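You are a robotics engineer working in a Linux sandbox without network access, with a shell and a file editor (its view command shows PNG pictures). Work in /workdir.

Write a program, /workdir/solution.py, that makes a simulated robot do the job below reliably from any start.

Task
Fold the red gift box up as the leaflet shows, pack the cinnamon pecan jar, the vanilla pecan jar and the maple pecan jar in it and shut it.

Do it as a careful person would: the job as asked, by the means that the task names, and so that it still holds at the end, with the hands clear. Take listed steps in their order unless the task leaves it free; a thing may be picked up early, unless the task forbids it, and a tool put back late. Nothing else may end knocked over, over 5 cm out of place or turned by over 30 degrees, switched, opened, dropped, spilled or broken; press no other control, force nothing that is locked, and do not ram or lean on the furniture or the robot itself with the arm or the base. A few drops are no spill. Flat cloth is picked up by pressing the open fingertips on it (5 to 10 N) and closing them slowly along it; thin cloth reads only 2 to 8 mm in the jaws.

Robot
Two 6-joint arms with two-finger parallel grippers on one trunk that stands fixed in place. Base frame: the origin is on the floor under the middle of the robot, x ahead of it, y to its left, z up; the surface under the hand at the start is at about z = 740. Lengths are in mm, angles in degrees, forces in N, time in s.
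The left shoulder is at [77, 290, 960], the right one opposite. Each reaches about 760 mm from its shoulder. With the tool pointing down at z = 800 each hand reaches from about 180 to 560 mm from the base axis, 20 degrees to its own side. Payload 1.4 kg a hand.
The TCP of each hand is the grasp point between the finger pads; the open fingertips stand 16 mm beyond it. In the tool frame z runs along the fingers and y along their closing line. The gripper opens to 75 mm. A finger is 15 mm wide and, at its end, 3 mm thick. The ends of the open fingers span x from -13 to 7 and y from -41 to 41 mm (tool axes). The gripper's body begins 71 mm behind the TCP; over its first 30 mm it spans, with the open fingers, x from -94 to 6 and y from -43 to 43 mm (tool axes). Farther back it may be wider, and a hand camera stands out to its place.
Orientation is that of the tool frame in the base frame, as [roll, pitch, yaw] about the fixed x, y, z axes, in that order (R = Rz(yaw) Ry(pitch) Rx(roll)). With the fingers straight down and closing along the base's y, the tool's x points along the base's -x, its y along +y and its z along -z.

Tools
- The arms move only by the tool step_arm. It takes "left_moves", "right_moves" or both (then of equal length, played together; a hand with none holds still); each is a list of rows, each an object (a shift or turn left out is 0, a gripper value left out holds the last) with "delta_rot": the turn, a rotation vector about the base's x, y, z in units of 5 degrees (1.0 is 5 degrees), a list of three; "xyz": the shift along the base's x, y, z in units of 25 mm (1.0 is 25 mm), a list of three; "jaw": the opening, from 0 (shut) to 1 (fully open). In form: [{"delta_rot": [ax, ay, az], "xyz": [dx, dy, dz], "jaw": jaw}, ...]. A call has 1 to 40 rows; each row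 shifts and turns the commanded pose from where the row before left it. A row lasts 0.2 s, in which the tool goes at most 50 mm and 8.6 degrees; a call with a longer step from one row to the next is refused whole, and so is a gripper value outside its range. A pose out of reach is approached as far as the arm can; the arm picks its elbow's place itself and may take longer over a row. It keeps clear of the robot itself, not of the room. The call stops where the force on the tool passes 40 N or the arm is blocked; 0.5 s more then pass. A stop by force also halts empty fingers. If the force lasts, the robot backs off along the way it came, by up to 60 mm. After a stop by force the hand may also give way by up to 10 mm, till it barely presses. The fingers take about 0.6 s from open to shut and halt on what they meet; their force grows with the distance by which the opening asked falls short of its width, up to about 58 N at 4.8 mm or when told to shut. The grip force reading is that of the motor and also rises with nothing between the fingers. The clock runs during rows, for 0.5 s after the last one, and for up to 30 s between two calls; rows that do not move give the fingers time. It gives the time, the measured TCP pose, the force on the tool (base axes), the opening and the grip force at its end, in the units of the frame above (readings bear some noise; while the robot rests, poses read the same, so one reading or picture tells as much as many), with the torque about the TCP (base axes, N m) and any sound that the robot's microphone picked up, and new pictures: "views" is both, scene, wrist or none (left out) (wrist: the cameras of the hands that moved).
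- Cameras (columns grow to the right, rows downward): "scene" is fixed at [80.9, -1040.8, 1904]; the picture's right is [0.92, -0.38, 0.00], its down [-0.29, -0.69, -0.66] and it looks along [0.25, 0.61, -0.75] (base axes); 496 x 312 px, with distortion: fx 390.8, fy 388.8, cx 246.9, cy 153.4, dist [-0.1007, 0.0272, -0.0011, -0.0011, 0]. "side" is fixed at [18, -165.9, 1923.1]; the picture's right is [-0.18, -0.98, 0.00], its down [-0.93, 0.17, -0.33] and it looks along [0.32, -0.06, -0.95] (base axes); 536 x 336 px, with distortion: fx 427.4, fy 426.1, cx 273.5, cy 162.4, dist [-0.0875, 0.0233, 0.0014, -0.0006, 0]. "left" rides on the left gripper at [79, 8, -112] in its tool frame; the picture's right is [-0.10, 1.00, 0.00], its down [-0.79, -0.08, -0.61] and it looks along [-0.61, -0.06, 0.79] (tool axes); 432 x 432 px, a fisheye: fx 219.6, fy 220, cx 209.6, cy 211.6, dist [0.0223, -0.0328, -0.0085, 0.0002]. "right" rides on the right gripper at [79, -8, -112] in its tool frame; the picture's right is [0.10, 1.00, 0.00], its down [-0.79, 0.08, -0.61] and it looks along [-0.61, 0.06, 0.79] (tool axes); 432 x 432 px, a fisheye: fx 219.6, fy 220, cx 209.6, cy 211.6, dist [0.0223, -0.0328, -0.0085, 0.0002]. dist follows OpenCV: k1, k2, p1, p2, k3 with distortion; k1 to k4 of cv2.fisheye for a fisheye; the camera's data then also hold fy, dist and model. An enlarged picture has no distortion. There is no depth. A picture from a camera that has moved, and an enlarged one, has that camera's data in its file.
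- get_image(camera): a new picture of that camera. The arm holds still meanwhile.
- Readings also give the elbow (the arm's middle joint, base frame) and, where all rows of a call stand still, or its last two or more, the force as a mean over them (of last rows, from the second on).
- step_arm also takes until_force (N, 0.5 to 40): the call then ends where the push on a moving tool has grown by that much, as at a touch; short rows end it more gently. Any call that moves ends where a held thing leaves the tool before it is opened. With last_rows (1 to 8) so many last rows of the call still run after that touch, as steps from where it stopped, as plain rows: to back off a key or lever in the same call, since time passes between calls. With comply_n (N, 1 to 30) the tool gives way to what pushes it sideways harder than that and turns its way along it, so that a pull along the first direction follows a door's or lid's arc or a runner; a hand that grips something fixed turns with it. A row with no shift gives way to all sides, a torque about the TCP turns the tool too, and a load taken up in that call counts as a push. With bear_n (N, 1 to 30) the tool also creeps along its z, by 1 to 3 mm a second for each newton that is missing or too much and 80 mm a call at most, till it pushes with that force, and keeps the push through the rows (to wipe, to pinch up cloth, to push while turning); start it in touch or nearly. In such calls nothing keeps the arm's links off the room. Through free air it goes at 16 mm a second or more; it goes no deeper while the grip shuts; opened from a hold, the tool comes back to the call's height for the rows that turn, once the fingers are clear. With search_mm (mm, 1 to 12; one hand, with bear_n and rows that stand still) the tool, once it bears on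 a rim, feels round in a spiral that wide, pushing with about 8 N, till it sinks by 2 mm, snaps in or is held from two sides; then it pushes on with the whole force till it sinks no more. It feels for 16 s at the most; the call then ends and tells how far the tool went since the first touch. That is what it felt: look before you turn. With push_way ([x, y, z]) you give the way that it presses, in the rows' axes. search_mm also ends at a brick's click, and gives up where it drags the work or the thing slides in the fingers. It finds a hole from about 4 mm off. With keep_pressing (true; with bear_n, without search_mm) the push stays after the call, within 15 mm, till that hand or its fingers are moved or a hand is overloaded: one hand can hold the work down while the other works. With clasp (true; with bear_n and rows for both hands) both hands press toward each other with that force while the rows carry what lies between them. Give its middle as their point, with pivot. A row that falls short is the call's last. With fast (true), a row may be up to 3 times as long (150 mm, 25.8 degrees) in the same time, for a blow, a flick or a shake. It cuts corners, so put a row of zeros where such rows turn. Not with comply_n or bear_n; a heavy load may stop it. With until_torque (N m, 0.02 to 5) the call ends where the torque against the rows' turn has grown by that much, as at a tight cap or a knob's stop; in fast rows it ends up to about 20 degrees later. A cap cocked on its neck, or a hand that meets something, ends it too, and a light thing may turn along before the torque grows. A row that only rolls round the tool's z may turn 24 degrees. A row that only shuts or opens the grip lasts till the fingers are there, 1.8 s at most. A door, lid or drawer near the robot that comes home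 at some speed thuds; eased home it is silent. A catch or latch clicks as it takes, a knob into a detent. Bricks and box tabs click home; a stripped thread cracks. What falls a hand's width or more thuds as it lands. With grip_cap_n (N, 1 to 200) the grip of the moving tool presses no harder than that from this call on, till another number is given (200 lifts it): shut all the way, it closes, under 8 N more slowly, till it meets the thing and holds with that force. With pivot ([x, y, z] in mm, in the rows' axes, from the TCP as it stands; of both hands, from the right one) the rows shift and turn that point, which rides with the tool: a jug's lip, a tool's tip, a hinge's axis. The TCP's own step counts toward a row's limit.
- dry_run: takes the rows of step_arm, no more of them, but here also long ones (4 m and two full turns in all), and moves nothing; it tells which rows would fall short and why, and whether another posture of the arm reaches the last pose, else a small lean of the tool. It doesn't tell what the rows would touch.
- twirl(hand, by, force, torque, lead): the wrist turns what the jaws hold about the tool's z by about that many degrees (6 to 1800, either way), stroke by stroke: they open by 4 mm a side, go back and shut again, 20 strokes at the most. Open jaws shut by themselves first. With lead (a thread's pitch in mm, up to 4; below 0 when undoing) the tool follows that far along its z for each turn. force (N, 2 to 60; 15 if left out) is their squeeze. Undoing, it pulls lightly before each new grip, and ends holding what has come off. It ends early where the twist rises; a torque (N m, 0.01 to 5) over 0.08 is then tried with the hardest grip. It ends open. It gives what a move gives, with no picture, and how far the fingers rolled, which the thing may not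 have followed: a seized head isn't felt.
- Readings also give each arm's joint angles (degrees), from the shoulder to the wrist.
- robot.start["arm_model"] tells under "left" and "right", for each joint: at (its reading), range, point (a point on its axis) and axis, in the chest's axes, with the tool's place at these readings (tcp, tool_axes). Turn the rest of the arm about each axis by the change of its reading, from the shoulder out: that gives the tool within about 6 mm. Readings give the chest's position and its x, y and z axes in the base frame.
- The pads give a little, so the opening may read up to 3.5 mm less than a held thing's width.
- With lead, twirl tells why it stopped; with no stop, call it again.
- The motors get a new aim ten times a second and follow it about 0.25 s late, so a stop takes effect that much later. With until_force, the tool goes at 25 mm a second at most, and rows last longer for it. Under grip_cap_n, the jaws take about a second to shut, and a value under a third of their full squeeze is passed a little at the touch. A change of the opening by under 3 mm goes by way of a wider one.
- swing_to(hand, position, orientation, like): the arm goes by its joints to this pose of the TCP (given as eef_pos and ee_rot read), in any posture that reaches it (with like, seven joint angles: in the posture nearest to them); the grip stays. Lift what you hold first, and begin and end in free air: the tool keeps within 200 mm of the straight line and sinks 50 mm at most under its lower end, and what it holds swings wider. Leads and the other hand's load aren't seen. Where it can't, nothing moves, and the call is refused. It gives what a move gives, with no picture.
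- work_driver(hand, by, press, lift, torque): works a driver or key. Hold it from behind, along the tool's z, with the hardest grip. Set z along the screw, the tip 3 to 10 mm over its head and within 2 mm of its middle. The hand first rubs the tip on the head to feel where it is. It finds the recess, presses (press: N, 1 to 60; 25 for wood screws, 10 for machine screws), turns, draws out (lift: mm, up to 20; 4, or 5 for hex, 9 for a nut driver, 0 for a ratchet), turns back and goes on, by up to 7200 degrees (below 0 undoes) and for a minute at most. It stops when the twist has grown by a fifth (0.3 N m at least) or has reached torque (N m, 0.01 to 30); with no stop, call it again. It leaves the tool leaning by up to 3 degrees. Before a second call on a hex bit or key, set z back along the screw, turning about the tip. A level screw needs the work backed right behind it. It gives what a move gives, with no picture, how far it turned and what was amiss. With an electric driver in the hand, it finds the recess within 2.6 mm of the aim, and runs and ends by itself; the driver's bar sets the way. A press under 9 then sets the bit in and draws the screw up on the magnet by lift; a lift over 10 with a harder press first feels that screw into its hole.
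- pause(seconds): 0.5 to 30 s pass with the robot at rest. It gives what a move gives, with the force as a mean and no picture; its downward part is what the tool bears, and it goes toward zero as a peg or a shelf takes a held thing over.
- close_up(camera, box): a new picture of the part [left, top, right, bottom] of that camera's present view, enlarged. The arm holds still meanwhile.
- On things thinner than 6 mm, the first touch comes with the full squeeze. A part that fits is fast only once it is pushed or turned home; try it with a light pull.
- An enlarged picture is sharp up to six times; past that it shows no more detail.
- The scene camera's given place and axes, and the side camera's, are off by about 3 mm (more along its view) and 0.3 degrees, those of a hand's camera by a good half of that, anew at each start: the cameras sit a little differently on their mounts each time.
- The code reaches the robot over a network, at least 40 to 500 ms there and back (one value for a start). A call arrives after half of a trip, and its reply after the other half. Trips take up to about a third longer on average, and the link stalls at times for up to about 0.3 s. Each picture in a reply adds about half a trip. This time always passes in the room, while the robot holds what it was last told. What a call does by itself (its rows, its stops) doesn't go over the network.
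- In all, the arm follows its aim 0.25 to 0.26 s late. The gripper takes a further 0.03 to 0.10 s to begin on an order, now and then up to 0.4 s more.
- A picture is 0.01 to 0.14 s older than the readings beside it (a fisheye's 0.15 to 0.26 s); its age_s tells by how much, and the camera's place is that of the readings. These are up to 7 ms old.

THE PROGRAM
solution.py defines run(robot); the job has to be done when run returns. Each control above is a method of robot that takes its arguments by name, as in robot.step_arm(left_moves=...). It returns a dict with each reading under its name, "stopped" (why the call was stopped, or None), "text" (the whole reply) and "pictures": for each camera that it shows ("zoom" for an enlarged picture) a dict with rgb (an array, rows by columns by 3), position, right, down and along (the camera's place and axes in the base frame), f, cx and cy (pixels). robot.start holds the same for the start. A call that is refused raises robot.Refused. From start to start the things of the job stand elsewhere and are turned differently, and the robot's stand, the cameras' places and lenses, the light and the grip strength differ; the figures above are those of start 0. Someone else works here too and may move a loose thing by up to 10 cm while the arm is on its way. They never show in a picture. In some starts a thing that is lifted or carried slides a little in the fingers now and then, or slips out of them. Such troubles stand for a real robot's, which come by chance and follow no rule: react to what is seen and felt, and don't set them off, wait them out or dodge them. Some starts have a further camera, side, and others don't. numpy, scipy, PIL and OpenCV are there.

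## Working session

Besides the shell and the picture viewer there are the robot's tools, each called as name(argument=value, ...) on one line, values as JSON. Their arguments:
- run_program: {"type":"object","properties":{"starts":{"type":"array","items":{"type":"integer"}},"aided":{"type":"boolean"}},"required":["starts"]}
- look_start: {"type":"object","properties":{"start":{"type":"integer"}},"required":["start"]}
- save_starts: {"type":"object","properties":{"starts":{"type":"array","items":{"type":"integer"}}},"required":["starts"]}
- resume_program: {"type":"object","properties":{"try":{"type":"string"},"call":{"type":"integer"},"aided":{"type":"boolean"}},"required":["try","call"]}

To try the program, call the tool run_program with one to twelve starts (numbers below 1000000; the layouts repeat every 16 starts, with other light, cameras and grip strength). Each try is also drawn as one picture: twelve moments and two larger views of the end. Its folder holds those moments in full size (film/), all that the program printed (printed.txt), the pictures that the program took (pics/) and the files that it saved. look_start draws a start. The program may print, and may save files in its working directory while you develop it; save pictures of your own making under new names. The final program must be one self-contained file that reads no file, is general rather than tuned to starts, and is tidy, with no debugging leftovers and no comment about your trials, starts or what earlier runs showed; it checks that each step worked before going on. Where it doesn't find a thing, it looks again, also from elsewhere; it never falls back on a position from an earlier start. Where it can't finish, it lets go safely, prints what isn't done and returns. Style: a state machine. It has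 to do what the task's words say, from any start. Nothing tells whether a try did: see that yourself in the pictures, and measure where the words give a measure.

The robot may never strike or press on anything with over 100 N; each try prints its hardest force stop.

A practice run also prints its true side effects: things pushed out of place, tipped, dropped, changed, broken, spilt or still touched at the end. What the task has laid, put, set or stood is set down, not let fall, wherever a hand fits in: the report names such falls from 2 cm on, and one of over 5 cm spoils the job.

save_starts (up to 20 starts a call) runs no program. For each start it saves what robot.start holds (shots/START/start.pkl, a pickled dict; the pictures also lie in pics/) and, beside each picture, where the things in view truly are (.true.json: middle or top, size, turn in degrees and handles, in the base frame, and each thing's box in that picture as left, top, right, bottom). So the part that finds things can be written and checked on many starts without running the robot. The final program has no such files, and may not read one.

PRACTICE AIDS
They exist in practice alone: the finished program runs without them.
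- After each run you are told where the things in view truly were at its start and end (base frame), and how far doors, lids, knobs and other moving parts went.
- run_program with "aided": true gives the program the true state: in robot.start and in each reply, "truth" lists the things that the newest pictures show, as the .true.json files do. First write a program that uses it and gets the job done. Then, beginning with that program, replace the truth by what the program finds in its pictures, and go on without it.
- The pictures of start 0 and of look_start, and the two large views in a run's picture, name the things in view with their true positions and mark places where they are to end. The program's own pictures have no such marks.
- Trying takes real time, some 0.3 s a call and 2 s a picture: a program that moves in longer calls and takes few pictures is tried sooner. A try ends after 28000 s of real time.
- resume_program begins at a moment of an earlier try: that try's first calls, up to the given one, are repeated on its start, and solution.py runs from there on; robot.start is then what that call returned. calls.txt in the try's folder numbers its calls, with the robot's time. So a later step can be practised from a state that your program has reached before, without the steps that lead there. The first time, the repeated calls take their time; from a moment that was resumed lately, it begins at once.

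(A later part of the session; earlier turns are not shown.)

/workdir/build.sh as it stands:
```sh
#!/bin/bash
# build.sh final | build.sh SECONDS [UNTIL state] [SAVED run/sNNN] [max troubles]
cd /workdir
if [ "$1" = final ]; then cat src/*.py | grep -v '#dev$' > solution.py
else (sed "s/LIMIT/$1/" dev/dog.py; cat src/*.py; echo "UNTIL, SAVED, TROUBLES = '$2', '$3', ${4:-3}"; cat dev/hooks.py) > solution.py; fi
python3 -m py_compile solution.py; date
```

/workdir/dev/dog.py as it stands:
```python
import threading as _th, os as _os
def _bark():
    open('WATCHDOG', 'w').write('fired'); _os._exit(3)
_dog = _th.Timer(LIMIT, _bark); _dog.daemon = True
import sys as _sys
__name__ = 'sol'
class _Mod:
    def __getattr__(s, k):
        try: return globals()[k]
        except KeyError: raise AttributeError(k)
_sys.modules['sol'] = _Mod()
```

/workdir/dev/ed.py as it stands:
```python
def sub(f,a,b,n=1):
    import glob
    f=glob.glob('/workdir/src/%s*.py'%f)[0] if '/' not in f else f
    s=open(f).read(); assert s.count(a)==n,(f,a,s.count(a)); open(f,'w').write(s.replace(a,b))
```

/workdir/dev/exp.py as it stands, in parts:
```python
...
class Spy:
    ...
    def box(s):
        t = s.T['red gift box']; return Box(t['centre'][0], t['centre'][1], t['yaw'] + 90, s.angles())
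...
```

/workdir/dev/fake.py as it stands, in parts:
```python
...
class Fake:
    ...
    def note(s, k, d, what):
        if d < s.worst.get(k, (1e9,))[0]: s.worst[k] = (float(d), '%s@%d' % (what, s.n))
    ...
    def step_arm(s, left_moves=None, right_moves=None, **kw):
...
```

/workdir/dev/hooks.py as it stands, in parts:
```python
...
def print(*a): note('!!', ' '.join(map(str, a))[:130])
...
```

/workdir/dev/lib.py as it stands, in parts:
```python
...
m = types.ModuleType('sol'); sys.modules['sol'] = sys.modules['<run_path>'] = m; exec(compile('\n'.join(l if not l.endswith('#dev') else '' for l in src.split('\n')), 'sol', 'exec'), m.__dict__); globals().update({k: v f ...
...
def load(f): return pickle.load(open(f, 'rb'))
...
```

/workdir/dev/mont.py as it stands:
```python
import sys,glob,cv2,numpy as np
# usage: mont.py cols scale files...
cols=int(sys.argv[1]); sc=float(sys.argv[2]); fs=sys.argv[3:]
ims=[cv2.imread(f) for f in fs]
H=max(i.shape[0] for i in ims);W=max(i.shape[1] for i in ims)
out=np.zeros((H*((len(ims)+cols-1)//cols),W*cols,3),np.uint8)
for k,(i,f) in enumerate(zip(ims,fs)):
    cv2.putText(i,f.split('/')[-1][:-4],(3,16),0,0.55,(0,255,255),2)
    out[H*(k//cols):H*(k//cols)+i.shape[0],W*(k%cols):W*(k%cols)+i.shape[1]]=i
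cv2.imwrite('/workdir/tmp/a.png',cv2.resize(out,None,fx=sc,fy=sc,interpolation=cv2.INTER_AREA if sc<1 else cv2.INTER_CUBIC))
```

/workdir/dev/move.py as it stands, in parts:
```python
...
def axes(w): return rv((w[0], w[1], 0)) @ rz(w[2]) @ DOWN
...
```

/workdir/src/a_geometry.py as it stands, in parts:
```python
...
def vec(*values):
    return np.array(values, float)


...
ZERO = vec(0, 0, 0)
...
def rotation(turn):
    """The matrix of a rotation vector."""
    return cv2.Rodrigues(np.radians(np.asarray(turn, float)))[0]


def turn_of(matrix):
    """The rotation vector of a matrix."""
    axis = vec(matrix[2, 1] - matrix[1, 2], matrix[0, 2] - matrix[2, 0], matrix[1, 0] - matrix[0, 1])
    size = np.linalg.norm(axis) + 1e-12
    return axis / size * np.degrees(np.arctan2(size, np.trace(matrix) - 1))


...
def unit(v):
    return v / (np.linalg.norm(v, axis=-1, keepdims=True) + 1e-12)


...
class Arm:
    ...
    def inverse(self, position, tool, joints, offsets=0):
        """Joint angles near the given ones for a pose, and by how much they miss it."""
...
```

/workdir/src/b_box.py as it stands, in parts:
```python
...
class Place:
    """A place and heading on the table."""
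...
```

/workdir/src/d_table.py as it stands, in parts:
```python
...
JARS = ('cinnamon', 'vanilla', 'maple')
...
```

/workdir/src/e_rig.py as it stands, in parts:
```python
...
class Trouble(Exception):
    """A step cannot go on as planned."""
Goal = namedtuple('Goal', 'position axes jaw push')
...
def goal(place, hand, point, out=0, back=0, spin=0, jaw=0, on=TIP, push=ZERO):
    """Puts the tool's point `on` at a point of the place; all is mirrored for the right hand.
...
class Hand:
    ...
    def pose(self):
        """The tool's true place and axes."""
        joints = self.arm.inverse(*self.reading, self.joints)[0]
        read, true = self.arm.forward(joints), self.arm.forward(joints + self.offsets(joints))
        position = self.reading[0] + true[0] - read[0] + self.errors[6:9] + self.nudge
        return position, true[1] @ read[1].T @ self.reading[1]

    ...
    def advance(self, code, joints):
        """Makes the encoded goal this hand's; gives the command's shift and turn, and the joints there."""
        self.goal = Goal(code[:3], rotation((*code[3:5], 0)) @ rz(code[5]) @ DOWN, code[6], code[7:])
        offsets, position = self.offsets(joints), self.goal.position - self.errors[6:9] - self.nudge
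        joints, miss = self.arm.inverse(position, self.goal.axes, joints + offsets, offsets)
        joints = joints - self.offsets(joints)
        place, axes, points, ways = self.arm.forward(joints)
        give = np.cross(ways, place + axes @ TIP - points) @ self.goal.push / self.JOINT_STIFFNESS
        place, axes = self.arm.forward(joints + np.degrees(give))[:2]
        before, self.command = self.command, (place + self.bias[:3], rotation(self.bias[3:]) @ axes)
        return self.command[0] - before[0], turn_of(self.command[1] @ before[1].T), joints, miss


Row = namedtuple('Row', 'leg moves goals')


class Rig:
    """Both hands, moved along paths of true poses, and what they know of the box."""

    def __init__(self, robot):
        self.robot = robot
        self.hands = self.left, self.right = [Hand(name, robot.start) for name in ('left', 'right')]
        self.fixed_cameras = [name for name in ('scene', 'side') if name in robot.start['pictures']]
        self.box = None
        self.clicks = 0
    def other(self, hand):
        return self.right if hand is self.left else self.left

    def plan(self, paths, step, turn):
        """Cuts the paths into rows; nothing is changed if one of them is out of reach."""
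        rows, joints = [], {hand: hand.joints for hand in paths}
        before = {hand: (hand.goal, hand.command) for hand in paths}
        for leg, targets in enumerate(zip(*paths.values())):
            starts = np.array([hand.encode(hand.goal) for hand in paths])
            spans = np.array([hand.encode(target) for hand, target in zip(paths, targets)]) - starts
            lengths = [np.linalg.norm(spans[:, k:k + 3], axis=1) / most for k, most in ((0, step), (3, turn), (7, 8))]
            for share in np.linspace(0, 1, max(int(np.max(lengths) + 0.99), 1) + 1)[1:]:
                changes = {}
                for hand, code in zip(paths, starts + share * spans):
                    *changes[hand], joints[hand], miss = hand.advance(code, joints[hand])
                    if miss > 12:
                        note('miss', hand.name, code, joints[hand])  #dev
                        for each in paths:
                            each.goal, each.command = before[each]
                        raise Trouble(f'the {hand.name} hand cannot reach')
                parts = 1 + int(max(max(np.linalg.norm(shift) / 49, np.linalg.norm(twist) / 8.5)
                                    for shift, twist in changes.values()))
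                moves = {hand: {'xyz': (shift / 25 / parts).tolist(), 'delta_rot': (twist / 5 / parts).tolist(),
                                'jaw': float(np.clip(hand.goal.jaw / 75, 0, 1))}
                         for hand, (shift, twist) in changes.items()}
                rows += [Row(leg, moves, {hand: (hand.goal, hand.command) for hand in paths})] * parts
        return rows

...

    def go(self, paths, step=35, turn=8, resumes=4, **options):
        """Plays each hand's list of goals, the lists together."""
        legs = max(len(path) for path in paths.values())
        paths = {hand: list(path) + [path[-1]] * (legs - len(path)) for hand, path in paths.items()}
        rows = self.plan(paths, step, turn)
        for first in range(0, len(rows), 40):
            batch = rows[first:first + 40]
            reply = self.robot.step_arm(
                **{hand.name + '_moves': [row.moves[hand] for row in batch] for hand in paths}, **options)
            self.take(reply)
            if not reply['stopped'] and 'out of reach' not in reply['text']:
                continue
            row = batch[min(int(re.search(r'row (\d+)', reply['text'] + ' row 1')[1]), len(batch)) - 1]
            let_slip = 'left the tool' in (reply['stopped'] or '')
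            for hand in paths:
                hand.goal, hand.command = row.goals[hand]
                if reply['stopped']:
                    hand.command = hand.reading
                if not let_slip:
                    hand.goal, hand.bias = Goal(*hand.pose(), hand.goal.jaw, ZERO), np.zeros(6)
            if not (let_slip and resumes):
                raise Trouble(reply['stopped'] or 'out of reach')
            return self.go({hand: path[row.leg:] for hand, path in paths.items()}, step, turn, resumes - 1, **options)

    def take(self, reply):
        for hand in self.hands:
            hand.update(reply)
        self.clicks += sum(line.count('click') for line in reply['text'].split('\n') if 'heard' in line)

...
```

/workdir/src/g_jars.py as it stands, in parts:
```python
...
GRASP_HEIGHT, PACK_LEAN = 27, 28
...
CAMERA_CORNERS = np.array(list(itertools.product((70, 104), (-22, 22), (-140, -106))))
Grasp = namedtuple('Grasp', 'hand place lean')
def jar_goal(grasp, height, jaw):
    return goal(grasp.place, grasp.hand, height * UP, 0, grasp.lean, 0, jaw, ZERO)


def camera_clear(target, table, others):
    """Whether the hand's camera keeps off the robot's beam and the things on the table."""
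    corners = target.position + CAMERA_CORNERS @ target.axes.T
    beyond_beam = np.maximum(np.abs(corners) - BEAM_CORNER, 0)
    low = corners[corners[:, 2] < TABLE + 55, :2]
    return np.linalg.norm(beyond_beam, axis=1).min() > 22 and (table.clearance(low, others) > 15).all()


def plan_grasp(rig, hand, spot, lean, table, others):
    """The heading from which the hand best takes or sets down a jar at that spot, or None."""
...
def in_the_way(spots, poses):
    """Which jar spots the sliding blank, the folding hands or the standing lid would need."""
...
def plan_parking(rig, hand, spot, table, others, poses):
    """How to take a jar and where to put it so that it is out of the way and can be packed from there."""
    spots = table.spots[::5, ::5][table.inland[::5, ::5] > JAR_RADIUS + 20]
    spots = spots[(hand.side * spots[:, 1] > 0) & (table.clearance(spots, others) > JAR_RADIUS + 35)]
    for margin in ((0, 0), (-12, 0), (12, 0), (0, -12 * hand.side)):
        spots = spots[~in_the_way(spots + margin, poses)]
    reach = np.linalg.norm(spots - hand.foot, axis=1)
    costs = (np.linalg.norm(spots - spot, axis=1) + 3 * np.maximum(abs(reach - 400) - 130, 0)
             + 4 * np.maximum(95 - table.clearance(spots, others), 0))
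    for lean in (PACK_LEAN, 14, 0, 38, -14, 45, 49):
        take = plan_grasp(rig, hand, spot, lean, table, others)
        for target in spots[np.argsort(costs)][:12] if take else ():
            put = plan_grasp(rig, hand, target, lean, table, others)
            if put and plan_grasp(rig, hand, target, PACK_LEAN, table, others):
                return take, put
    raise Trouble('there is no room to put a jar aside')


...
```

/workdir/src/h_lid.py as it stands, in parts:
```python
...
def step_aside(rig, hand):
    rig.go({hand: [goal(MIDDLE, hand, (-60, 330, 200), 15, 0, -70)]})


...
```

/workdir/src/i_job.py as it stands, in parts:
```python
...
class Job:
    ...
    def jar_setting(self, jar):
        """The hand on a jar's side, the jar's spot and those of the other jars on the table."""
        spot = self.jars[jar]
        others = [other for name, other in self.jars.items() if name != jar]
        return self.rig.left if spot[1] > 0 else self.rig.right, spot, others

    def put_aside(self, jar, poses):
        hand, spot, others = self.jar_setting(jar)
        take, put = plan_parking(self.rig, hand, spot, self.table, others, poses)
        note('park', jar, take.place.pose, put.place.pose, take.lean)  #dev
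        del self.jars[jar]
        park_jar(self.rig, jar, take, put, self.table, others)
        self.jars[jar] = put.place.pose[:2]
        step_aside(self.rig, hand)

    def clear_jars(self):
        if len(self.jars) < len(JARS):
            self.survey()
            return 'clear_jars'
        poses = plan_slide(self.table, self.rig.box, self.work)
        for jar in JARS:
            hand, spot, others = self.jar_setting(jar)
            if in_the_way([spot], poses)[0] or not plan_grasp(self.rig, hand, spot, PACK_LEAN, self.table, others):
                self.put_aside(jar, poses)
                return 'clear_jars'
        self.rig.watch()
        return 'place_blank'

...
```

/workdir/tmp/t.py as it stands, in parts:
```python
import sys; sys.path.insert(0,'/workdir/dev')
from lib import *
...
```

```bash
cd /workdir && cat runs/077_start0/log.txt; ./build.sh 3300 "" "" 5; cat dev/fake.py
```

```text
zero [1.0, [312.3, 118.7, 951.9], [-179.6, 0.1, 179.7], [315.4, -110.0, 952.0], [179.6, 0.2, -179.8], None]
    left joints allow a turn about the tool's z of: [160.0, -90.0]
up [2.3, [312.8, 118.5, 1024.9], [-179.3, 0.5, 179.6], [315.4, -149.7, 951.7], [179.8, -0.1, 180.0], None]
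    left hand out of reach, approached as far as the arm can: row 4 (row 4: joint 4 at its end (1 is at the shoulder); short by 27.0 mm and 0.0 degrees)
    left joints allow a turn about the tool's z of: [160.0, -90.0]
    right joints allow a turn about the tool's z of: [90.0, -150.0]
zero [3.3, [312.8, 118.5, 1024.8], [-179.4, 0.5, 179.6], [315.4, -149.7, 951.7], [179.8, -0.1, 180.0], None]
    left joints allow a turn about the tool's z of: [160.0, -90.0]
    right joints allow a turn about the tool's z of: [90.0, -150.0]
down100 [4.6, [311.5, 118.8, 926.2], [-179.4, 0.4, 179.7], [316.2, -149.8, 853.5], [179.6, 0.3, 179.9], None]
    left joints allow a turn about the tool's z of: [160.0, -90.0]
    right joints allow a turn about the tool's z of: [90.0, -150.0]
zero [5.6, [311.4, 118.9, 926.1], [-179.5, 0.3, 179.7], [316.0, -149.9, 853.4], [179.7, 0.3, 179.9], None]
    left joints allow a turn about the tool's z of: [160.0, -90.0]
    right joints allow a turn about the tool's z of: [90.0, -150.0]
meet [7.0, [311.5, -29.8, 926.2], [-179.2, 0.2, 179.4], [316.0, -150.3, 853.3], [179.7, 0.2, 179.9], None]
    left hand out of reach, approached as far as the arm can: row 4 (row 4: the arm would meet the other arm; short by 11.0 mm and 0.0 degrees)
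    left joints allow a turn about the tool's z of: [0.0, -70.0]
zero [7.9, [311.5, -30.0, 926.3], [-179.1, 0.3, 179.4], [316.0, -150.3, 853.3], [179.7, 0.2, 179.9], None]
    left joints allow a turn about the tool's z of: [0.0, -70.0]
back100 [9.3, [312.0, 69.1, 923.4], [-179.6, 0.0, 179.9], [315.7, -150.3, 853.1], [179.7, 0.1, 179.9], None]
    left joints allow a turn about the tool's z of: [160.0, -80.0]
meetboth [10.4, [311.8, 21.8, 925.2], [-179.2, 0.3, 179.4], [316.9, -100.3, 851.7], [179.4, 0.4, -179.5], None]
    left hand out of reach, approached as far as the arm can: row 3 (row 3: the arm would meet the other arm; short by 13.0 mm and 0.0 degrees)
    right hand out of reach, approached as far as the arm can: row 3 (row 3: the arm would meet the other arm; short by 10.0 mm and 0.0 degrees)
    left joints allow a turn about the tool's z of: [0.0, -70.0]
    right joints allow a turn about the tool's z of: [80.0, 0.0]
zero [11.5, [312.0, 21.8, 925.3], [-179.2, 0.4, 179.4], [316.8, -100.1, 851.8], [179.3, 0.4, -179.5], None]
    left joints allow a turn about the tool's z of: [0.0, -70.0]
    right joints allow a turn about the tool's z of: [80.0, 0.0]
back50 [12.5, [310.6, 72.0, 924.8], [-179.6, 0.0, 179.9], [313.9, -150.8, 851.5], [179.8, -0.1, -180.0], None]
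    left joints allow a turn about the tool's z of: [160.0, -80.0]
    right joints allow a turn about the tool's z of: [90.0, -150.0]
meetslow [18.4, [311.8, -31.5, 925.6], [-179.1, 0.3, 179.4], [313.7, -150.8, 851.4], [179.8, -0.1, -180.0], None]
    left hand out of reach, approached as far as the arm can: row 27 (row 27: the arm would meet the other arm; short by 4.0 mm and 0.0 degrees)
    left joints allow a turn about the tool's z of: [0.0, -70.0]
zero [19.4, [311.8, -31.5, 925.7], [-179.1, 0.3, 179.4], [313.7, -150.8, 851.4], [179.8, -0.1, -180.0], None]
    left joints allow a turn about the tool's z of: [0.0, -70.0]
back100 [20.8, [311.6, 69.3, 923.7], [-179.6, 0.0, 179.9], [313.7, -150.8, 851.4], [179.8, -0.1, -180.0], None]
    left joints allow a turn about the tool's z of: [160.0, -80.0]
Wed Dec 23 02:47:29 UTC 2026
# offline kinematic check of the stages: from fake import *; trial(stage, x, y, yaw)
import sys, pickle, os, glob
exec(''.join(l for f in sorted(glob.glob('/workdir/src/*.py')) for l in open(f) if not l.rstrip().endswith('#dev')))
from scipy.spatial import cKDTree
from scipy.spatial.transform import Rotation as Rot
np.set_printoptions(precision=0, suppress=True, linewidth=200)
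def _box(lo, hi, g=12):
    ax = [np.linspace(a, b, max(2, int((b - a) / g) + 1)) for a, b in zip(lo, hi)]; P = np.stack(np.meshgrid(*ax), -1).reshape(-1, 3)
    return P[((P == lo) | (P == hi)).any(1)]
OUT = np.array([(6.5,16),(-7,16),(-38.5,-21),(-54.5,-37),(-70.5,-46),(-91.5,-52),(-91.5,-62),(6.5,-62)], float)
_f = np.concatenate([np.linspace(a, b, int(np.linalg.norm(b - a) / 5) + 2) for a, b in zip(OUT, np.roll(OUT, -1, 0))])
import functools
@functools.lru_cache(None)
def cloud(name, w):
    t = np.interp(-_f[:, 1], (-16, 12, 54), (3, 8.5, 25)); sg = 1 if name == 'left' else -1
    parts = {'finger': np.concatenate([np.c_[_f[:, 0], s * (w / 2 + k * t), _f[:, 1]] for s in (1, -1) for k in (0, 1)]),
      'body': np.r_[_box(vec(-94, -48, -85), vec(6, 48, -68)), _box(vec(-92, -w / 2 - 25, -72), vec(6, w / 2 + 25, -66))],
      'motor': np.array([(-44 + r * np.cos(a), r * np.sin(a), z) for z in range(-270, -80, 15) for r in [32 if z > -170 else 45] for a in np.arange(0, 6.28, .4)]),
      'camera': np.r_[np.linspace((-14, 0, -105), (80, 8 * sg, -118), 14), _box(vec(72, 8 * sg - 14, -140), vec(104, 8 * sg + 14, -106))]}
    return np.concatenate(list(parts.values())), np.concatenate([[k] * len(v) for k, v in parts.items()])
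HANDS = ('left', 'right'); START = pickle.load(open('/workdir/shots/9/start.pkl', 'rb'))
class Fake:
    Refused = RuntimeError
    def __init__(s):
        s.start = START; s.r = {k: v for k, v in s.start.items() if k not in ('pictures', 'truth')}; s.r['text'] = 'heard click click'; s.r['stopped'] = None
        s.arm = {h: Arm(s.start['arm_model'][h], s.start['chest position']) for h in HANDS}; s.p = {h: Hand(h, START).reading for h in HANDS}
        s.q = {h: s.arm[h].home.copy() for h in HANDS}; s.w = dict.fromkeys(HANDS, 75.); s.t = 0; s.worst = {}; s.path = []; s.n = 0
    def note(s, k, d, what):
        if d < s.worst.get(k, (1e9,))[0]: s.worst[k] = (float(d), '%s@%d' % (what, s.n))
    def clouds(s):
        C = {}
        for h in HANDS:
            P, lab = cloud(h, round(s.w[h] / 5) * 5); C[h] = (P @ s.p[h][1].T + s.p[h][0], lab, P)
        return C
    def check(s):
        C = s.clouds(); L = {}
        for h in HANDS:
            P, lab, T = C[h]; m = T[:, 2] < -5; k = np.argmin(P[m, 2]); s.note('table', P[m, 2][k] - TABLE, h[0] + lab[m][k])
            d = np.hypot(np.maximum(P[:, 0] - 155, 0), np.maximum(np.abs(P[:, 2] - 812) - 23, 0)); s.note('beam', d.min(), h[0] + lab[d.argmin()])
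            J = s.arm[h].forward(s.q[h])[2]; L[h] = np.r_[np.linspace(J[2], J[3], 12), np.linspace(J[3], J[4], 4)]
            m = np.minimum(s.q[h] - s.arm[h].range[:, 0], s.arm[h].range[:, 1] - s.q[h]); s.note('joint', m.min(), h[0] + str(m.argmin()))
        d, i = cKDTree(C['left'][0][::2]).query(C['right'][0][::2], distance_upper_bound=60); k = d.argmin()
        if d[k] < 60: s.note('hands', d[k], C['left'][1][2 * i[k]][:3] + '/' + C['right'][1][2 * k][:3])
        s.note('hands', cKDTree(L['left']).query(L['right'])[0].min() - 90, 'arms')
        for a, b in (HANDS, HANDS[::-1]): s.note('hands', np.linalg.norm(C[a][0][::2, None] - L[b], axis=-1).min() - 45, a[0] + 'hand/arm')
    def dry_run(s, **kw): return {'text': ''}
    def step_arm(s, left_moves=None, right_moves=None, **kw):
        M = {h: m for h, m in zip(HANDS, (left_moves, right_moves)) if m}; s.n += 1; n = len(left_moves or right_moves)
        for k in range(n):
            for h, m in M.items():
                r = m[k]; s.p[h] = s.p[h][0] + 25 * np.array(r['xyz']), rotation(5 * np.array(r['delta_rot'])) @ s.p[h][1]; s.w[h] = max(75 * r['jaw'], 2)
                s.q[h], miss = s.arm[h].inverse(*s.p[h], s.q[h])
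            s.path.append(dict(s.p))
            if (n - 1 - k) % 2 == 0: s.check()
            s.t += .2
        for h in HANDS:
            s.r[h + '_eef_pos'] = s.p[h][0]; s.r[h + '_ee_rot'] = Rot.from_matrix(s.p[h][1]).as_euler('xyz', degrees=True); s.r[h + '_opening'] = s.w[h]
            s.r[h + '_joint angles'] = np.insert(s.q[h], 2, 0); s.r[h + '_force'] = [0, 0, 0]
        s.t += .8; s.r['time'] = s.t; return dict(s.r)
    def report(s, lim={'table': 3, 'beam': 15, 'joint': 6, 'hands': 30, 'miss': -1}):
        return ' '.join('%s=%d(%s)' % (k, *v) for k, v in s.worst.items() if v[0] < lim[k]) or 'ok'
Hand.JOINT_STIFFNESS = Hand.JOINT_STIFFNESS * 1.0
_adv = Hand.advance
def _advance(h, code, joints):
    r = _adv(h, code, joints); FAKE.note('miss', -r[3], h.tag); return (*r[:3], 0)
Hand.advance = _advance
Rig.land = lambda s, hands, drop, force: s.shift(hands, -drop * UP)
Rig.aim = Rig.settle = lambda s, hands: None
def _glance(s, hands, expected): s.box = s.box.folded(expected)
Rig.glance = _glance
class Looked(Exception): pass
def _view(s, hand): raise Looked
Rig.view = _view; _watch = Rig.watch
def watch(s, expected=None):
    try: _watch(s, expected)
    except Looked: s.box = s.box.folded(expected or {})
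    return []
Rig.watch = watch
S1 = {'front': 86, **both(front_ear=-34)}; S2 = {**S1, **both(front_ear=85)}; S3 = {**S2, **both(back_ear=92)}; S4 = {**S3, **both(outer=37, inner=17)}
STAGES = {'fpry': ('front_wall', {}, 2), 'fpush': ('front_wall', {'front': 52}, 1), 'twist': ('front_ears', S1, 1), 'epry': ('back_ears', S2, 4), 'epush': ('back_ears', {**S2, **both(back_ear=60)}, 1), 'sides': ('side_walls', S3, 2), 'lock': ('lock_left', S4, 1), 'lockr': ('lock_right', {**S4, 'back': 83}, 1)}
Job.slide_to = Job.carry_to = lambda *a: False
S5 = {**S4, 'back': 83, 'front': 86, **both(outer=90, top=80, inner=99)}; S6 = {**S5, **both(wing=93)}
STAGES.update(wings=('fold_wings', S5, 2), flap=('shut_lid', S6, 1), tuck=('shut_lid', {**S6, 'flap': 55}, 1), press=('shut_lid', {**S6, 'flap': 80, 'lid': 85}, 1))
def trial(stage, *pose):
    global FAKE, EAR_X
    FAKE = Fake(); job = Job(FAKE); state, angles, n = STAGES[stage]; job.rig.box = Box(*pose, angles); job.work = job.ear_place = Place(*pose); EAR_X = pose[0]
    job.rig.watch(); FAKE.worst = {}; FAKE.n = 0
    for _ in range(n): getattr(job, state)()
    return FAKE
if __name__ == '__main__':
    xs, ys, yaws = (eval('[%s]' % a) for a in sys.argv[2:5])
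    for st in sys.argv[1].split(','):
        for yaw in yaws:
            for x in xs:
                print(st, 'yaw', yaw, 'x', x, ' | '.join('%d: %s' % (y, trial(st, x, y, yaw).report()) for y in ys), flush=True)
```

```bash
cd /workdir; grep -l 'not in the fingers' runs/*/log.txt; grep -B6 -A6 'not in the fingers' runs/*/log.txt | cut -c1-210 | head -60; grep -h 'heard' runs/0[67]*/log.txt | sed 's/.*heard/heard/' | sort | uniq -c; cat src/d_table.py src/a_geometry.py
```

```text
runs/073_start12/log.txt
runs/073_start12/log.txt-  446 cinnamon at 531,379 true 531,373,761 seen cinnamon 539,387 0.48
runs/073_start12/log.txt-  449 cinnamon at 539,387 true 531,373,761 seen cinnamon 538,387 0.45
runs/073_start12/log.txt-  452 jar | L 131,385,14 e 1,0,1 F 0,0,2 o47.1
runs/073_start12/log.txt-  453 jar | L 130,385,73 e 0,0,-3 F 2,0,-3 o47.1
runs/073_start12/log.txt-   > 454 stopped in row 11 (left hand): the held thing left the tool; the commanded pose is now the measured one
runs/073_start12/log.txt-  455 jar | L -19,250,89 e 1,2,-2 F 4,0,-1 o0.3
runs/073_start12/log.txt:  !! packing the jars: the jar is not in the fingers
runs/073_start12/log.txt-# 455 pack_jars t=686 real=1040
runs/073_start12/log.txt-  458 trouble | L -19,250,89 e 1,2,-2 F 4,0,-1 o0.3 | R -81,-332,193 e -14,-6,-7 F 0,0,0 o0.0
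runs/073_start12/log.txt-  465 look 423,-3,1 err 7,12,-1 L290/0.96(-1,0,0) R267/0.91(0,0,0) 
runs/073_start12/log.txt-  474 jars maple 270,-474 (259,-480,761) cinnamon 469,314 (464,298,761) vanilla 399,459 (393,445,761)
runs/073_start12/log.txt-  477 look 423,-3,1 err 7,12,-1 L288/0.96(0,1,0) R276/0.91(0,0,0) 
runs/073_start12/log.txt-  inside {}
     37 heard: click, click
# ---------------------------------------------------------------- seeing the jars and the table

JARS = ('cinnamon', 'vanilla', 'maple')
JAR_RADIUS, JAR_HEIGHT, LID_HEIGHT, LABEL_RADIUS = 24, 43, 11, 18
WAYS = np.array([cos_sin(angle) for angle in range(0, 360, 24)])
Lid = namedtuple('Lid', 'jar spot score')


def grid(low, high, cell, height):
    """Points that cover a rectangle at a height over the table."""
    x, y = np.meshgrid(np.arange(low[0], high[0], cell), np.arange(low[1], high[1], cell), indexing='ij')
    return np.stack([x, y, np.full(x.shape, TABLE + height)], -1).astype(float)


def name_lid(view, middle):
    """The jar whose lid the view shows at that point, by the colour round its pale label, or None."""
    def ring(image, radius):
        return sample(image, view.project(middle + radius * np.c_[WAYS, np.zeros(len(WAYS))])[None])[0]

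    label, rim = ring(view.rgb, LABEL_RADIUS - 3.5), ring(view.rgb, JAR_RADIUS - 3)
    paper = np.median(label, 0)
    even = np.sort(label.min(1))[3] > 0.78 * paper.min() and np.sort(ring(view.rgb, 8)[:, 1])[9] > 0.8 * paper[1]
    standing = ring((view.table | view.card).astype('f4'), JAR_RADIUS + 9).mean() > 0.25
    if not (even and standing and paper.min() > max(0.62 * paper.max(), 0.7 * view.table_pallor)):
        return None
    red, green, blue = np.median(rim, 0) / paper
    if red < 0.85 * green:
        return 'maple'
    if blue < 0.82 * green:
        return 'cinnamon' if green > 0.5 else None
    return 'vanilla' if green > 0.75 and ring(view.table.astype('f4'), 12).mean() < 0.5 else None


def shows_nuts(view, middle):
    """Whether there is brown under the lid at that point."""
    flank = middle + 16 * unit((view.position - middle) * (1, 1, 0))
    red, green, blue = sample(view.rgb, view.project([flank - np.outer((22, 27, 32), UP)]))[0].T
    return bool(((green < 135) & (red > 1.05 * green) & (red < 1.9 * green)).any())


def find_lids(view, low=(130, -640), high=(800, 640), height=JAR_HEIGHT, cell=2.0):
    """The jar lids within a rectangle: pale discs in a yellow, white or green rim."""
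    def ring(image, radius):
        return np.array([np.roll(image, tuple(np.round(-way * radius / cell).astype(int)), (0, 1)) for way in WAYS])

    def steps(image, radius, depth):
        """How much the image falls off, in each way, at the edge of a disc of that radius and depth."""
        top, skirt = (cv2.blur(sample(image, view.project(points - drop * UP)), (2, 2)) for drop in (0, depth))
        inner = np.maximum(ring(top, radius - 3.5), ring(top, radius - 2))
        return inner - np.where(near_side, ring(skirt, radius + 3), ring(top, radius + 3))

    lids, points = [], grid(low, high, cell, height)
    to_camera = unit(view.position - points)
    near_side = np.einsum('wk,xyk->wxy', WAYS, to_camera[..., :2]) > 0
    levels = np.log(view.rgb + 40)
    pallor, warmth = levels.min(-1), 2.2 * np.minimum(levels[..., 0] - levels[..., 1], 0.1)
    rim_steps = sum(np.maximum(steps(image, JAR_RADIUS, LID_HEIGHT), 0) for image in (pallor, warmth))
    for plain, falls in ((False, steps(pallor, LABEL_RADIUS, 0)), (True, rim_steps)):
        contrast = np.sort(falls, 0)[2] * (to_camera[..., 2] > 0.45)
        count, labels = cv2.connectedComponents((contrast > 0.07).astype(np.uint8))
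        for label in range(1, count):
            weights = contrast[labels == label]
            middle = np.average(points[labels == label], 0, weights ** 2) - vec(cell, cell, 0) / 2
            jar = name_lid(view, middle)
            if jar and len(weights) > 2 and (jar == 'vanilla') == plain:
                lids.append(Lid(jar, middle[:2], weights.max() * (1 if shows_nuts(view, middle) else 0.4)))
    return lids


def covers_card(views, middle):
    """Whether, in one of the views, something the size of a lid hides the card at that point."""
    disc = np.concatenate([middle + radius * np.c_[WAYS, np.zeros(len(WAYS))] for radius in (6, 13)])
    return min(sample(view.card.astype('f4'), view.project(disc)[None]).mean() for view in views) < 0.35


def find_jars(views):
    """For each jar that the views show, the spot on which they agree best."""
    lids = [lid for view in views for lid in find_lids(view) if lid.score > 0.06]
    spots = {}
    for jar in ('maple', 'cinnamon', 'vanilla'):
        own = [lid for lid in lids
               if lid.jar == jar and all(np.linalg.norm(lid.spot - spot) > 35 for spot in spots.values())]
        groups = [[other for other in own if np.linalg.norm(other.spot - lid.spot) < 25] for lid in own]
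        if groups:
            best = max(groups, key=lambda group: sum(lid.score ** 2 for lid in group))
            spots[jar] = np.average([lid.spot for lid in best], 0, [lid.score ** 2 for lid in best])
    return spots


class TableMap:
    """The table top and the things on it, other than the blank and the jars."""
    LOW, HIGH, CELL = vec(100, -700), vec(860, 700), 4

    def __init__(self, views, box, jars):
        points = grid(self.LOW, self.HIGH, self.CELL, 0)
        self.spots = points[..., :2]
        votes = sum(sample((view.table - 0.3 * view.lit).astype('f4'), view.project(points))
                    * unit(points - view.position)[..., 2] ** 2 for view in views)
        bare = cv2.medianBlur((votes > 0.05).astype(np.uint8), 5)
        blank = np.zeros_like(bare)
        for polygon in np.split(self.cells(outline_of(box)[:, :2])[:, ::-1].astype('i4'), EDGE_SPLITS):
            cv2.fillPoly(blank, [polygon], 1)
        blank = cv2.dilate(blank, np.ones((5, 5), np.uint8))
        _, parts = cv2.connectedComponents(cv2.morphologyEx(bare | blank, cv2.MORPH_OPEN, np.ones((5, 5), np.uint8)))
        joined = parts == parts[tuple(self.cells(box.pose[:2]))]
        top = cv2.fillConvexPoly(np.zeros_like(bare), cv2.convexHull(cv2.findNonZero(bare * joined)), 1)
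        self.inland = self.distances(top)
        things = (self.inland > 12) & (bare == 0) & (blank == 0)
        for spot in jars.values():
            things &= np.linalg.norm(self.spots - spot, axis=-1) > JAR_RADIUS + 16
        things = cv2.morphologyEx(things.astype(np.uint8), cv2.MORPH_OPEN, np.ones((6, 6), np.uint8))
        self.free = self.distances(1 - things)
        self.front = self.spots[top.sum(1) > 0.6 * top.sum(1).max(), 0, 0].min()

    def distances(self, mask):
        return cv2.distanceTransform(mask, cv2.DIST_L2, 5).clip(max=1000) * self.CELL

    def cells(self, spots):
        return np.clip(np.round((spots - self.LOW) / self.CELL), 0, np.array(self.spots.shape[:2]) - 1).astype(int)

    def clearance(self, spots, jars=()):
        """How far each spot is from the nearest thing, counting jars at the given spots."""
        cells = self.cells(spots)
        return np.min([self.free[cells[..., 0], cells[..., 1]]]
                      + [np.linalg.norm(spots - jar, axis=-1) - JAR_RADIUS for jar in jars], 0)


"""Folds the red gift box from its flat blank, packs the three pecan jars in it and shuts it.

The hand cameras match a model of the folding blank to the box's outline. That gives the box's
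place, the angle of each crease and the true place of each hand. Card springs back, so every
crease is bent well past the angle at which it is to stay. Units: mm, degrees, N.
"""
import contextlib
import copy
import itertools
import re
from collections import Counter, namedtuple

import cv2
import numpy as np
from scipy.optimize import minimize


# ---------------------------------------------------------------- geometry

def vec(*values):
    return np.array(values, float)


UP = vec(0, 0, 1)
ZERO = vec(0, 0, 0)
DOWN = np.diag([-1.0, 1.0, -1.0])
TABLE = 740.0


def rotation(turn):
    """The matrix of a rotation vector."""
    return cv2.Rodrigues(np.radians(np.asarray(turn, float)))[0]


def turn_of(matrix):
    """The rotation vector of a matrix."""
    axis = vec(matrix[2, 1] - matrix[1, 2], matrix[0, 2] - matrix[2, 0], matrix[1, 0] - matrix[0, 1])
    size = np.linalg.norm(axis) + 1e-12
    return axis / size * np.degrees(np.arctan2(size, np.trace(matrix) - 1))


def rx(angle):
    return rotation((angle, 0, 0))


def ry(angle):
    return rotation((0, angle, 0))


def rz(angle):
    return rotation((0, 0, angle))


def cos_sin(angle):
    return np.cos(np.radians(angle)), np.sin(np.radians(angle))


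def unit(v):
    return v / (np.linalg.norm(v, axis=-1, keepdims=True) + 1e-12)


def wrap(angle):
    return (angle + 180) % 360 - 180


def arc(*angles, step=7.5):
    """Angles that lead through the given ones in small steps."""
    return [a for start, end in zip(angles, angles[1:])
            for a in np.linspace(start, end, int(abs(end - start) / step) + 2)[1:]]


class Arm:
    """The kinematics of one arm."""
    JOINTS = [0, 1, 3, 4, 5, 6]

    def __init__(self, model, chest):
        self.home = np.array(model['at'])[self.JOINTS]
        self.range = np.array(model['range'])[self.JOINTS]
        self.points = np.array(model['point'])[self.JOINTS] + chest
        self.axes = unit(np.array(model['axis'], float)[self.JOINTS])
        self.tcp = np.array(model['tcp']) + chest
        u, _, vt = np.linalg.svd(np.array(model['tool_axes']).T)
        self.tool = u @ vt

    def forward(self, joints):
        """The tool's place and axes, and a point and the direction of each joint's axis."""
        turn, shift, points, axes = np.eye(3), ZERO, [], []
        for point, axis, angle in zip(self.points, self.axes, joints - self.home):
            points.append(turn @ point + shift)
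            axes.append(turn @ axis)
            turn = turn @ rotation(axis * angle)
            shift = points[-1] - turn @ point
        return turn @ self.tcp + shift, turn @ self.tool, np.array(points), np.array(axes)

    def inverse(self, position, tool, joints, offsets=0):
        """Joint angles near the given ones for a pose, and by how much they miss it."""
        for _ in range(60):
            place, now, points, axes = self.forward(joints)
            error = np.r_[position - place, 200 * np.radians(turn_of(tool @ now.T))]
            if np.linalg.norm(error) < 0.05:
                break
            jacobian = np.vstack([np.cross(axes, place - points).T, 200 * axes.T])
            step = np.degrees(np.linalg.solve(jacobian.T @ jacobian + 30 * np.eye(6), jacobian.T @ error))
            step *= min(1, 20 / (np.abs(step).max() + 1e-9))
            joints = np.clip(joints + step, self.range[:, 0] + offsets, self.range[:, 1] + offsets)
        return joints, np.linalg.norm(error)
```

```bash
cd /workdir && cat > /tmp/e1.py <<'EOF'
import sys; sys.path.insert(0,'/workdir/dev')
from ed import sub
sub('e', """        return self.command[0] - before[0], turn_of(self.command[1] @ before[1].T), joints, miss


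Row = namedtuple('Row', 'leg moves goals')
""", """        return self.command[0] - before[0], turn_of(self.command[1] @ before[1].T), joints, miss

    def take_back(self, shift, turn):
        \"\"\"Takes a part of the command back that the arm did not carry out.\"\"\"
        self.command = self.command[0] - shift, rotation(-turn) @ self.command[1]

    def fall_short(self, distance, angle):
        (position, axes), self.bias = self.command, np.zeros(6)
        self.take_back(distance * unit(position - self.reading[0]), angle * unit(turn_of(axes @ self.reading[1].T)))


Row = namedtuple('Row', 'moves goals')
SHORTFALL = re.compile(r'(left|right) hand out of reach.*?short by ([\\d.]+) mm and ([\\d.]+) degrees')
""")
sub('e', "for leg, targets in enumerate(zip(*paths.values())):", "for targets in zip(*paths.values()):")
sub('e', "rows += [Row(leg, moves, {hand: (hand.goal, hand.command) for hand in paths})] * parts", "rows += [Row(moves, {hand: hand.goal for hand in paths})] * parts")
s=open('/workdir/src/e_rig.py').read()
a=s.index("    def go(self"); b=s.index("    def take(self, reply)")
s=s[:a]+'''    def go(self, paths, step=35, turn=8, resumes=10, **options):
        """Plays each hand's list of goals, the lists together.

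        It goes on where a row fell only a little short, and where card sprang out of the fingers.
        """
        legs = max(len(path) for path in paths.values())
        paths = {hand: list(path) + [path[-1]] * (legs - len(path)) for hand, path in paths.items()}
        rows = self.plan(paths, step, turn)
        for first in range(0, len(rows), 40):
            moves = {hand.name + '_moves': [row.moves[hand] for row in rows[first:first + 40]] for hand in paths}
            reply = self.robot.step_arm(**moves, **options)
            self.take(reply)
            stopped, text = reply['stopped'], reply['text']
            if not stopped and 'out of reach' not in text:
                continue
            last = min(first + int(re.search(r'row (\\d+)', text + ' row 1')[1]), len(rows)) - 1
            short = {name: vec(*amounts) for name, *amounts in SHORTFALL.findall(text)}
            for hand in paths:
                hand.goal = rows[last].goals[hand]
                for row in rows[:last:-1]:
                    hand.take_back(25 * vec(*row.moves[hand]['xyz']), 5 * vec(*row.moves[hand]['delta_rot']))
                if stopped:
                    hand.command = hand.reading
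                elif hand.name in short:
                    hand.fall_short(*short[hand.name])
            slight = short and all((amounts < (20, 12)).all() for amounts in short.values())
            if not resumes or not ('left the tool' in stopped if stopped else slight):
                for hand in paths:
                    hand.goal, hand.bias = Goal(*hand.pose(), hand.goal.jaw, ZERO), np.zeros(6)
                raise Trouble(stopped or 'a hand cannot reach')
            rest = rows[last + (not stopped):]
            if rest:
                self.go({hand: [row.goals[hand] for row in rest] for hand in paths}, step, turn, resumes - 1, **options)
            return

'''+s[b:]
open('/workdir/src/e_rig.py','w').write(s)

# parking order
sub('g', '''can be packed from there."""
    spots =''', '''can be packed from there, or None."""
    spots =''')
sub('g', "    raise Trouble('there is no room to put a jar aside')\n", "    return None\n")
sub('i', '''    def put_aside(self, jar, poses):
        hand, spot, others = self.jar_setting(jar)
        take, put = plan_parking(self.rig, hand, spot, self.table, others, poses)
        note(''', '''    def put_aside(self, jars, poses):
        """Moves the first of these jars that can be moved out of the way of the box at those poses."""
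        for jar in jars:
            hand, spot, others = self.jar_setting(jar)
            plan = plan_parking(self.rig, hand, spot, self.table, others, poses)
            if plan:
                break
        else:
            raise Trouble('there is no room to put a jar aside')
        take, put = plan
        note(''')
sub('i', '''        for jar in JARS:
            hand, spot, others = self.jar_setting(jar)
            if in_the_way([spot], poses)[0] or not plan_grasp(self.rig, hand, spot, PACK_LEAN, self.table, others):
                self.put_aside(jar, poses)
                return 'clear_jars'
''', '''        awkward = [jar for jar in JARS if in_the_way([self.jars[jar]], poses)[0] or not self.packing_grasp(jar)]
        if awkward:
            self.put_aside(awkward, poses)
            return 'clear_jars'
''')
sub('i', '''    def put_aside(self, jars''', '''    def packing_grasp(self, jar):
        hand, spot, others = self.jar_setting(jar)
        return plan_grasp(self.rig, hand, spot, PACK_LEAN, self.table, others)

    def put_aside(self, jars''')
sub('i', '''            hand, spot, others = self.jar_setting(jar)
            grasp = plan_grasp(rig, hand, spot, PACK_LEAN, self.table, others)
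            step_aside(rig, rig.other(hand))
            if not grasp:
                self.put_aside(jar, [rig.box.pose])''', '''            hand, grasp = self.jar_setting(jar)[0], self.packing_grasp(jar)
            step_aside(rig, rig.other(hand))
            if not grasp:
                self.put_aside([jar], [rig.box.pose])''')
EOF
python3 /tmp/e1.py; cat dev/ed.py dev/lib.py; cd dev; sed -i "s/'hands': 30/'hands': 45/" fake.py; python3 fake.py flap,wings,twist 404 18 0,-4,4; cat ../runs/074_start1/log.txt | grep -E 'park|jars '
```

```text
def sub(f,a,b,n=1):
    import glob
    f=glob.glob('/workdir/src/%s*.py'%f)[0] if '/' not in f else f
    s=open(f).read(); assert s.count(a)==n,(f,a,s.count(a)); open(f,'w').write(s.replace(a,b))
import glob, pickle, sys, types
src = ''.join(open(f).read() for f in sorted(glob.glob('/workdir/src/*.py')))
m = types.ModuleType('sol'); sys.modules['sol'] = sys.modules['<run_path>'] = m; exec(compile('\n'.join(l if not l.endswith('#dev') else '' for l in src.split('\n')), 'sol', 'exec'), m.__dict__); globals().update({k: v for k, v in m.__dict__.items() if not k.startswith('__')})
np.set_printoptions(precision=1, suppress=True, linewidth=200)
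def fat(d): return View({**d, 'rgb': cv2.imdecode(d['rgb'], 1)})
def load(f): return pickle.load(open(f, 'rb'))
def tile(ims, cols, name='/workdir/tmp/a.png'):
    h = max(i.shape[0] for i in ims); w = max(i.shape[1] for i in ims); rows = -(-len(ims) // cols); o = np.zeros((rows * h, cols * w, 3), 'u1')
    for k, i in enumerate(ims): o[k // cols * h:k // cols * h + i.shape[0], k % cols * w:k % cols * w + i.shape[1]] = i if i.ndim == 3 else i[..., None]
    cv2.imwrite(name, o)
def label(im, t): return cv2.putText(np.ascontiguousarray(im), str(t), (3, 14), 0, .5, (0, 255, 255), 1)
flap yaw 0 x 404 18: hands=25(lhand/arm@7)
flap yaw -4 x 404 18: hands=22(lhand/arm@7)
flap yaw 4 x 404 18: hands=27(lhand/arm@7)
wings yaw 0 x 404 18: hands=19(arms@3)
wings yaw -4 x 404 18: hands=19(arms@3)
wings yaw 4 x 404 18: hands=19(arms@3)
twist yaw 0 x 404 18: hands=41(arms@9)
twist yaw -4 x 404 18: hands=41(arms@9)
twist yaw 4 x 404 18: hands=41(arms@9)
  28 jars maple 307,-458 (304,-457,761) cinnamon 675,57 (677,51,761) vanilla 484,183 (485,178,761)
# 29 clear_jars t=29 real=57
  park cinnamon [674.9  56.5 -40. ] [580. 260. -20.] 45
# 55 clear_jars t=63 real=90
  park vanilla [483.7 182.7 -40. ] [460. 280. -20.] 28
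# 77 clear_jars t=86 real=111
```

```bash
cd /workdir/dev; python3 fake.py twist,epush,sides,lock 335,360 0,-85 0; python3 fake.py fpush 400,440 0,-85 0;  python3 fake.py lockr 425 0 0; cat > t_park.py <<'EOF'
from lib import *
class R:
    Refused=RuntimeError
    def dry_run(s,**k): return {'text':''}
for d in sorted(glob.glob('/workdir/runs/'+sys.argv[1])):
    f=d+'/s29.pkl'
    try: job=load(f)[0]
    except Exception as e: continue
    job.rig.robot=R(); o=[]
    def park(rig,jar,take,put,table,others): o.append((jar,take.place.pose.round(),put.place.pose.round(),take.lean))
    m.park_jar=park; m.step_aside=lambda *a:None; job.rig.watch=lambda:None
    try:
        for _ in range(6):
            if job.clear_jars()!='clear_jars': break
    except Trouble as t: o.append(t)
    print(d[-12:],job.work.pose,*o)
EOF
python3 t_park.py '076_start1'
```

```text
twist yaw 0 x 335 0: hands=40(arms@9) | -85: hands=37(arms@9)
twist yaw 0 x 360 0: hands=40(arms@9) | -85: hands=37(arms@9)
epush yaw 0 x 335 0: ok | -85: ok
epush yaw 0 x 360 0: ok | -85: ok
sides yaw 0 x 335 0: hands=42(mot/mot@11) | -85: hands=43(mot/mot@11)
sides yaw 0 x 360 0: hands=42(mot/mot@11) | -85: hands=43(mot/mot@11)
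lock yaw 0 x 335 0: ok | -85: ok
lock yaw 0 x 360 0: ok | -85: ok
fpush yaw 0 x 400 0: hands=43(bod/fin@5) | -85: hands=42(bod/fin@4)
fpush yaw 0 x 440 0: hands=43(bod/fin@5) | -85: hands=41(bod/fin@4)
lockr yaw 0 x 425 0: ok
s/076_start1 [400. -80.   0.] ('vanilla', array([484., 181., -40.]), array([480., 240., -30.]), 28) there is no room to put a jar aside
```

```bash
cd /workdir/dev; cat > /tmp/t.py <<'EOF'
import sys; sys.path.insert(0,'/workdir/dev')
from lib import *
job=load('/workdir/runs/076_start1/s29.pkl')[0]; hand=job.rig.left; spot=job.jars['cinnamon']; print(spot, np.linalg.norm(spot-hand.foot), hand.errors)
for lean in (38,45,49,52,55,58):
  o=[]
  joints=hand.arm.home
  for heading in range(10,-71,-10):
    g=Grasp(hand,Place(*spot,heading),lean); ms=[]
    for h in (90,27):
        joints,miss=hand.arm.inverse(*jar_goal(g,h,75)[:2],joints); ms.append(miss)
    t=jar_goal(g,27,75); c=t.position+CAMERA_CORNERS@t.axes.T
    o.append('%d:%d/%d/%s'%(heading,max(ms),np.abs(hand.arm.range-joints[:,None]).min(),'y' if camera_clear(t,job.table,[job.jars['vanilla']]) else 'n'))
  print(lean,'camz',round(c[:,2].min()-740),*o)
EOF
python3 /tmp/t.py; sed -n '/park cinn/,/^# 55/p' ../runs/074_start1/log.txt; python3 mont.py 3 1 ../runs/076_start1/map.png ../runs/076_start1/0032_trouble.jpg ../runs/074_start1/map.png
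```

```text
[678.3  49.9] 666.8835757870598 [ 0.   0.2 -0.   1.7  1.5  4.4  9.8 -1.   0.2  1.2  1.3]
38 camz 47 10:38/25/y 0:30/25/y -10:24/25/y -20:22/25/y -30:23/25/y -40:27/25/y -50:34/25/y -60:44/25/y -70:56/25/y
45 camz 28 10:18/19/y 0:8/8/y -10:451/0/y -20:484/0/y -30:483/0/y -40:478/0/y -50:469/0/y -60:457/0/y -70:41/0/y
49 camz 18 10:4/11/y 0:480/0/y -10:488/0/y -20:492/0/y -30:490/0/y -40:484/0/y -50:474/0/y -60:460/0/y -70:443/0/y
52 camz 10 10:0/31/y 0:0/42/y -10:0/45/y -20:0/46/y -30:0/45/y -40:0/44/y -50:0/37/y -60:6/15/y -70:26/19/y
55 camz 3 10:0/39/y 0:0/44/y -10:0/47/y -20:0/47/y -30:0/47/y -40:0/45/y -50:0/42/y -60:0/28/y -70:16/29/y
58 camz -5 10:0/42/y 0:0/46/y -10:0/48/y -20:0/49/y -30:0/48/y -40:0/47/y -50:0/44/y -60:0/37/y -70:12/0/y
  park cinnamon [674.9  56.5 -40. ] [580. 260. -20.] 45
  37 cinnamon at 675,57 true 677,51,761 seen cinnamon 677,56 0.40
  41 cinnamon at 677,56 true 677,51,761 seen cinnamon 681,51 0.40
  47 jar | L 348,80,10 e -2,2,-5 F 6,-5,-1 o46.5
  48 jar | L 348,81,23 e -1,4,-9 F -3,3,-2 o46.5
  49 jar | L 348,315,24 e -4,3,-8 F 5,-1,-3 o46.5
  52 jar | L 353,312,17 e 2,0,3 F -2,1,1 o46.5
# 55 clear_jars t=63 real=90
```

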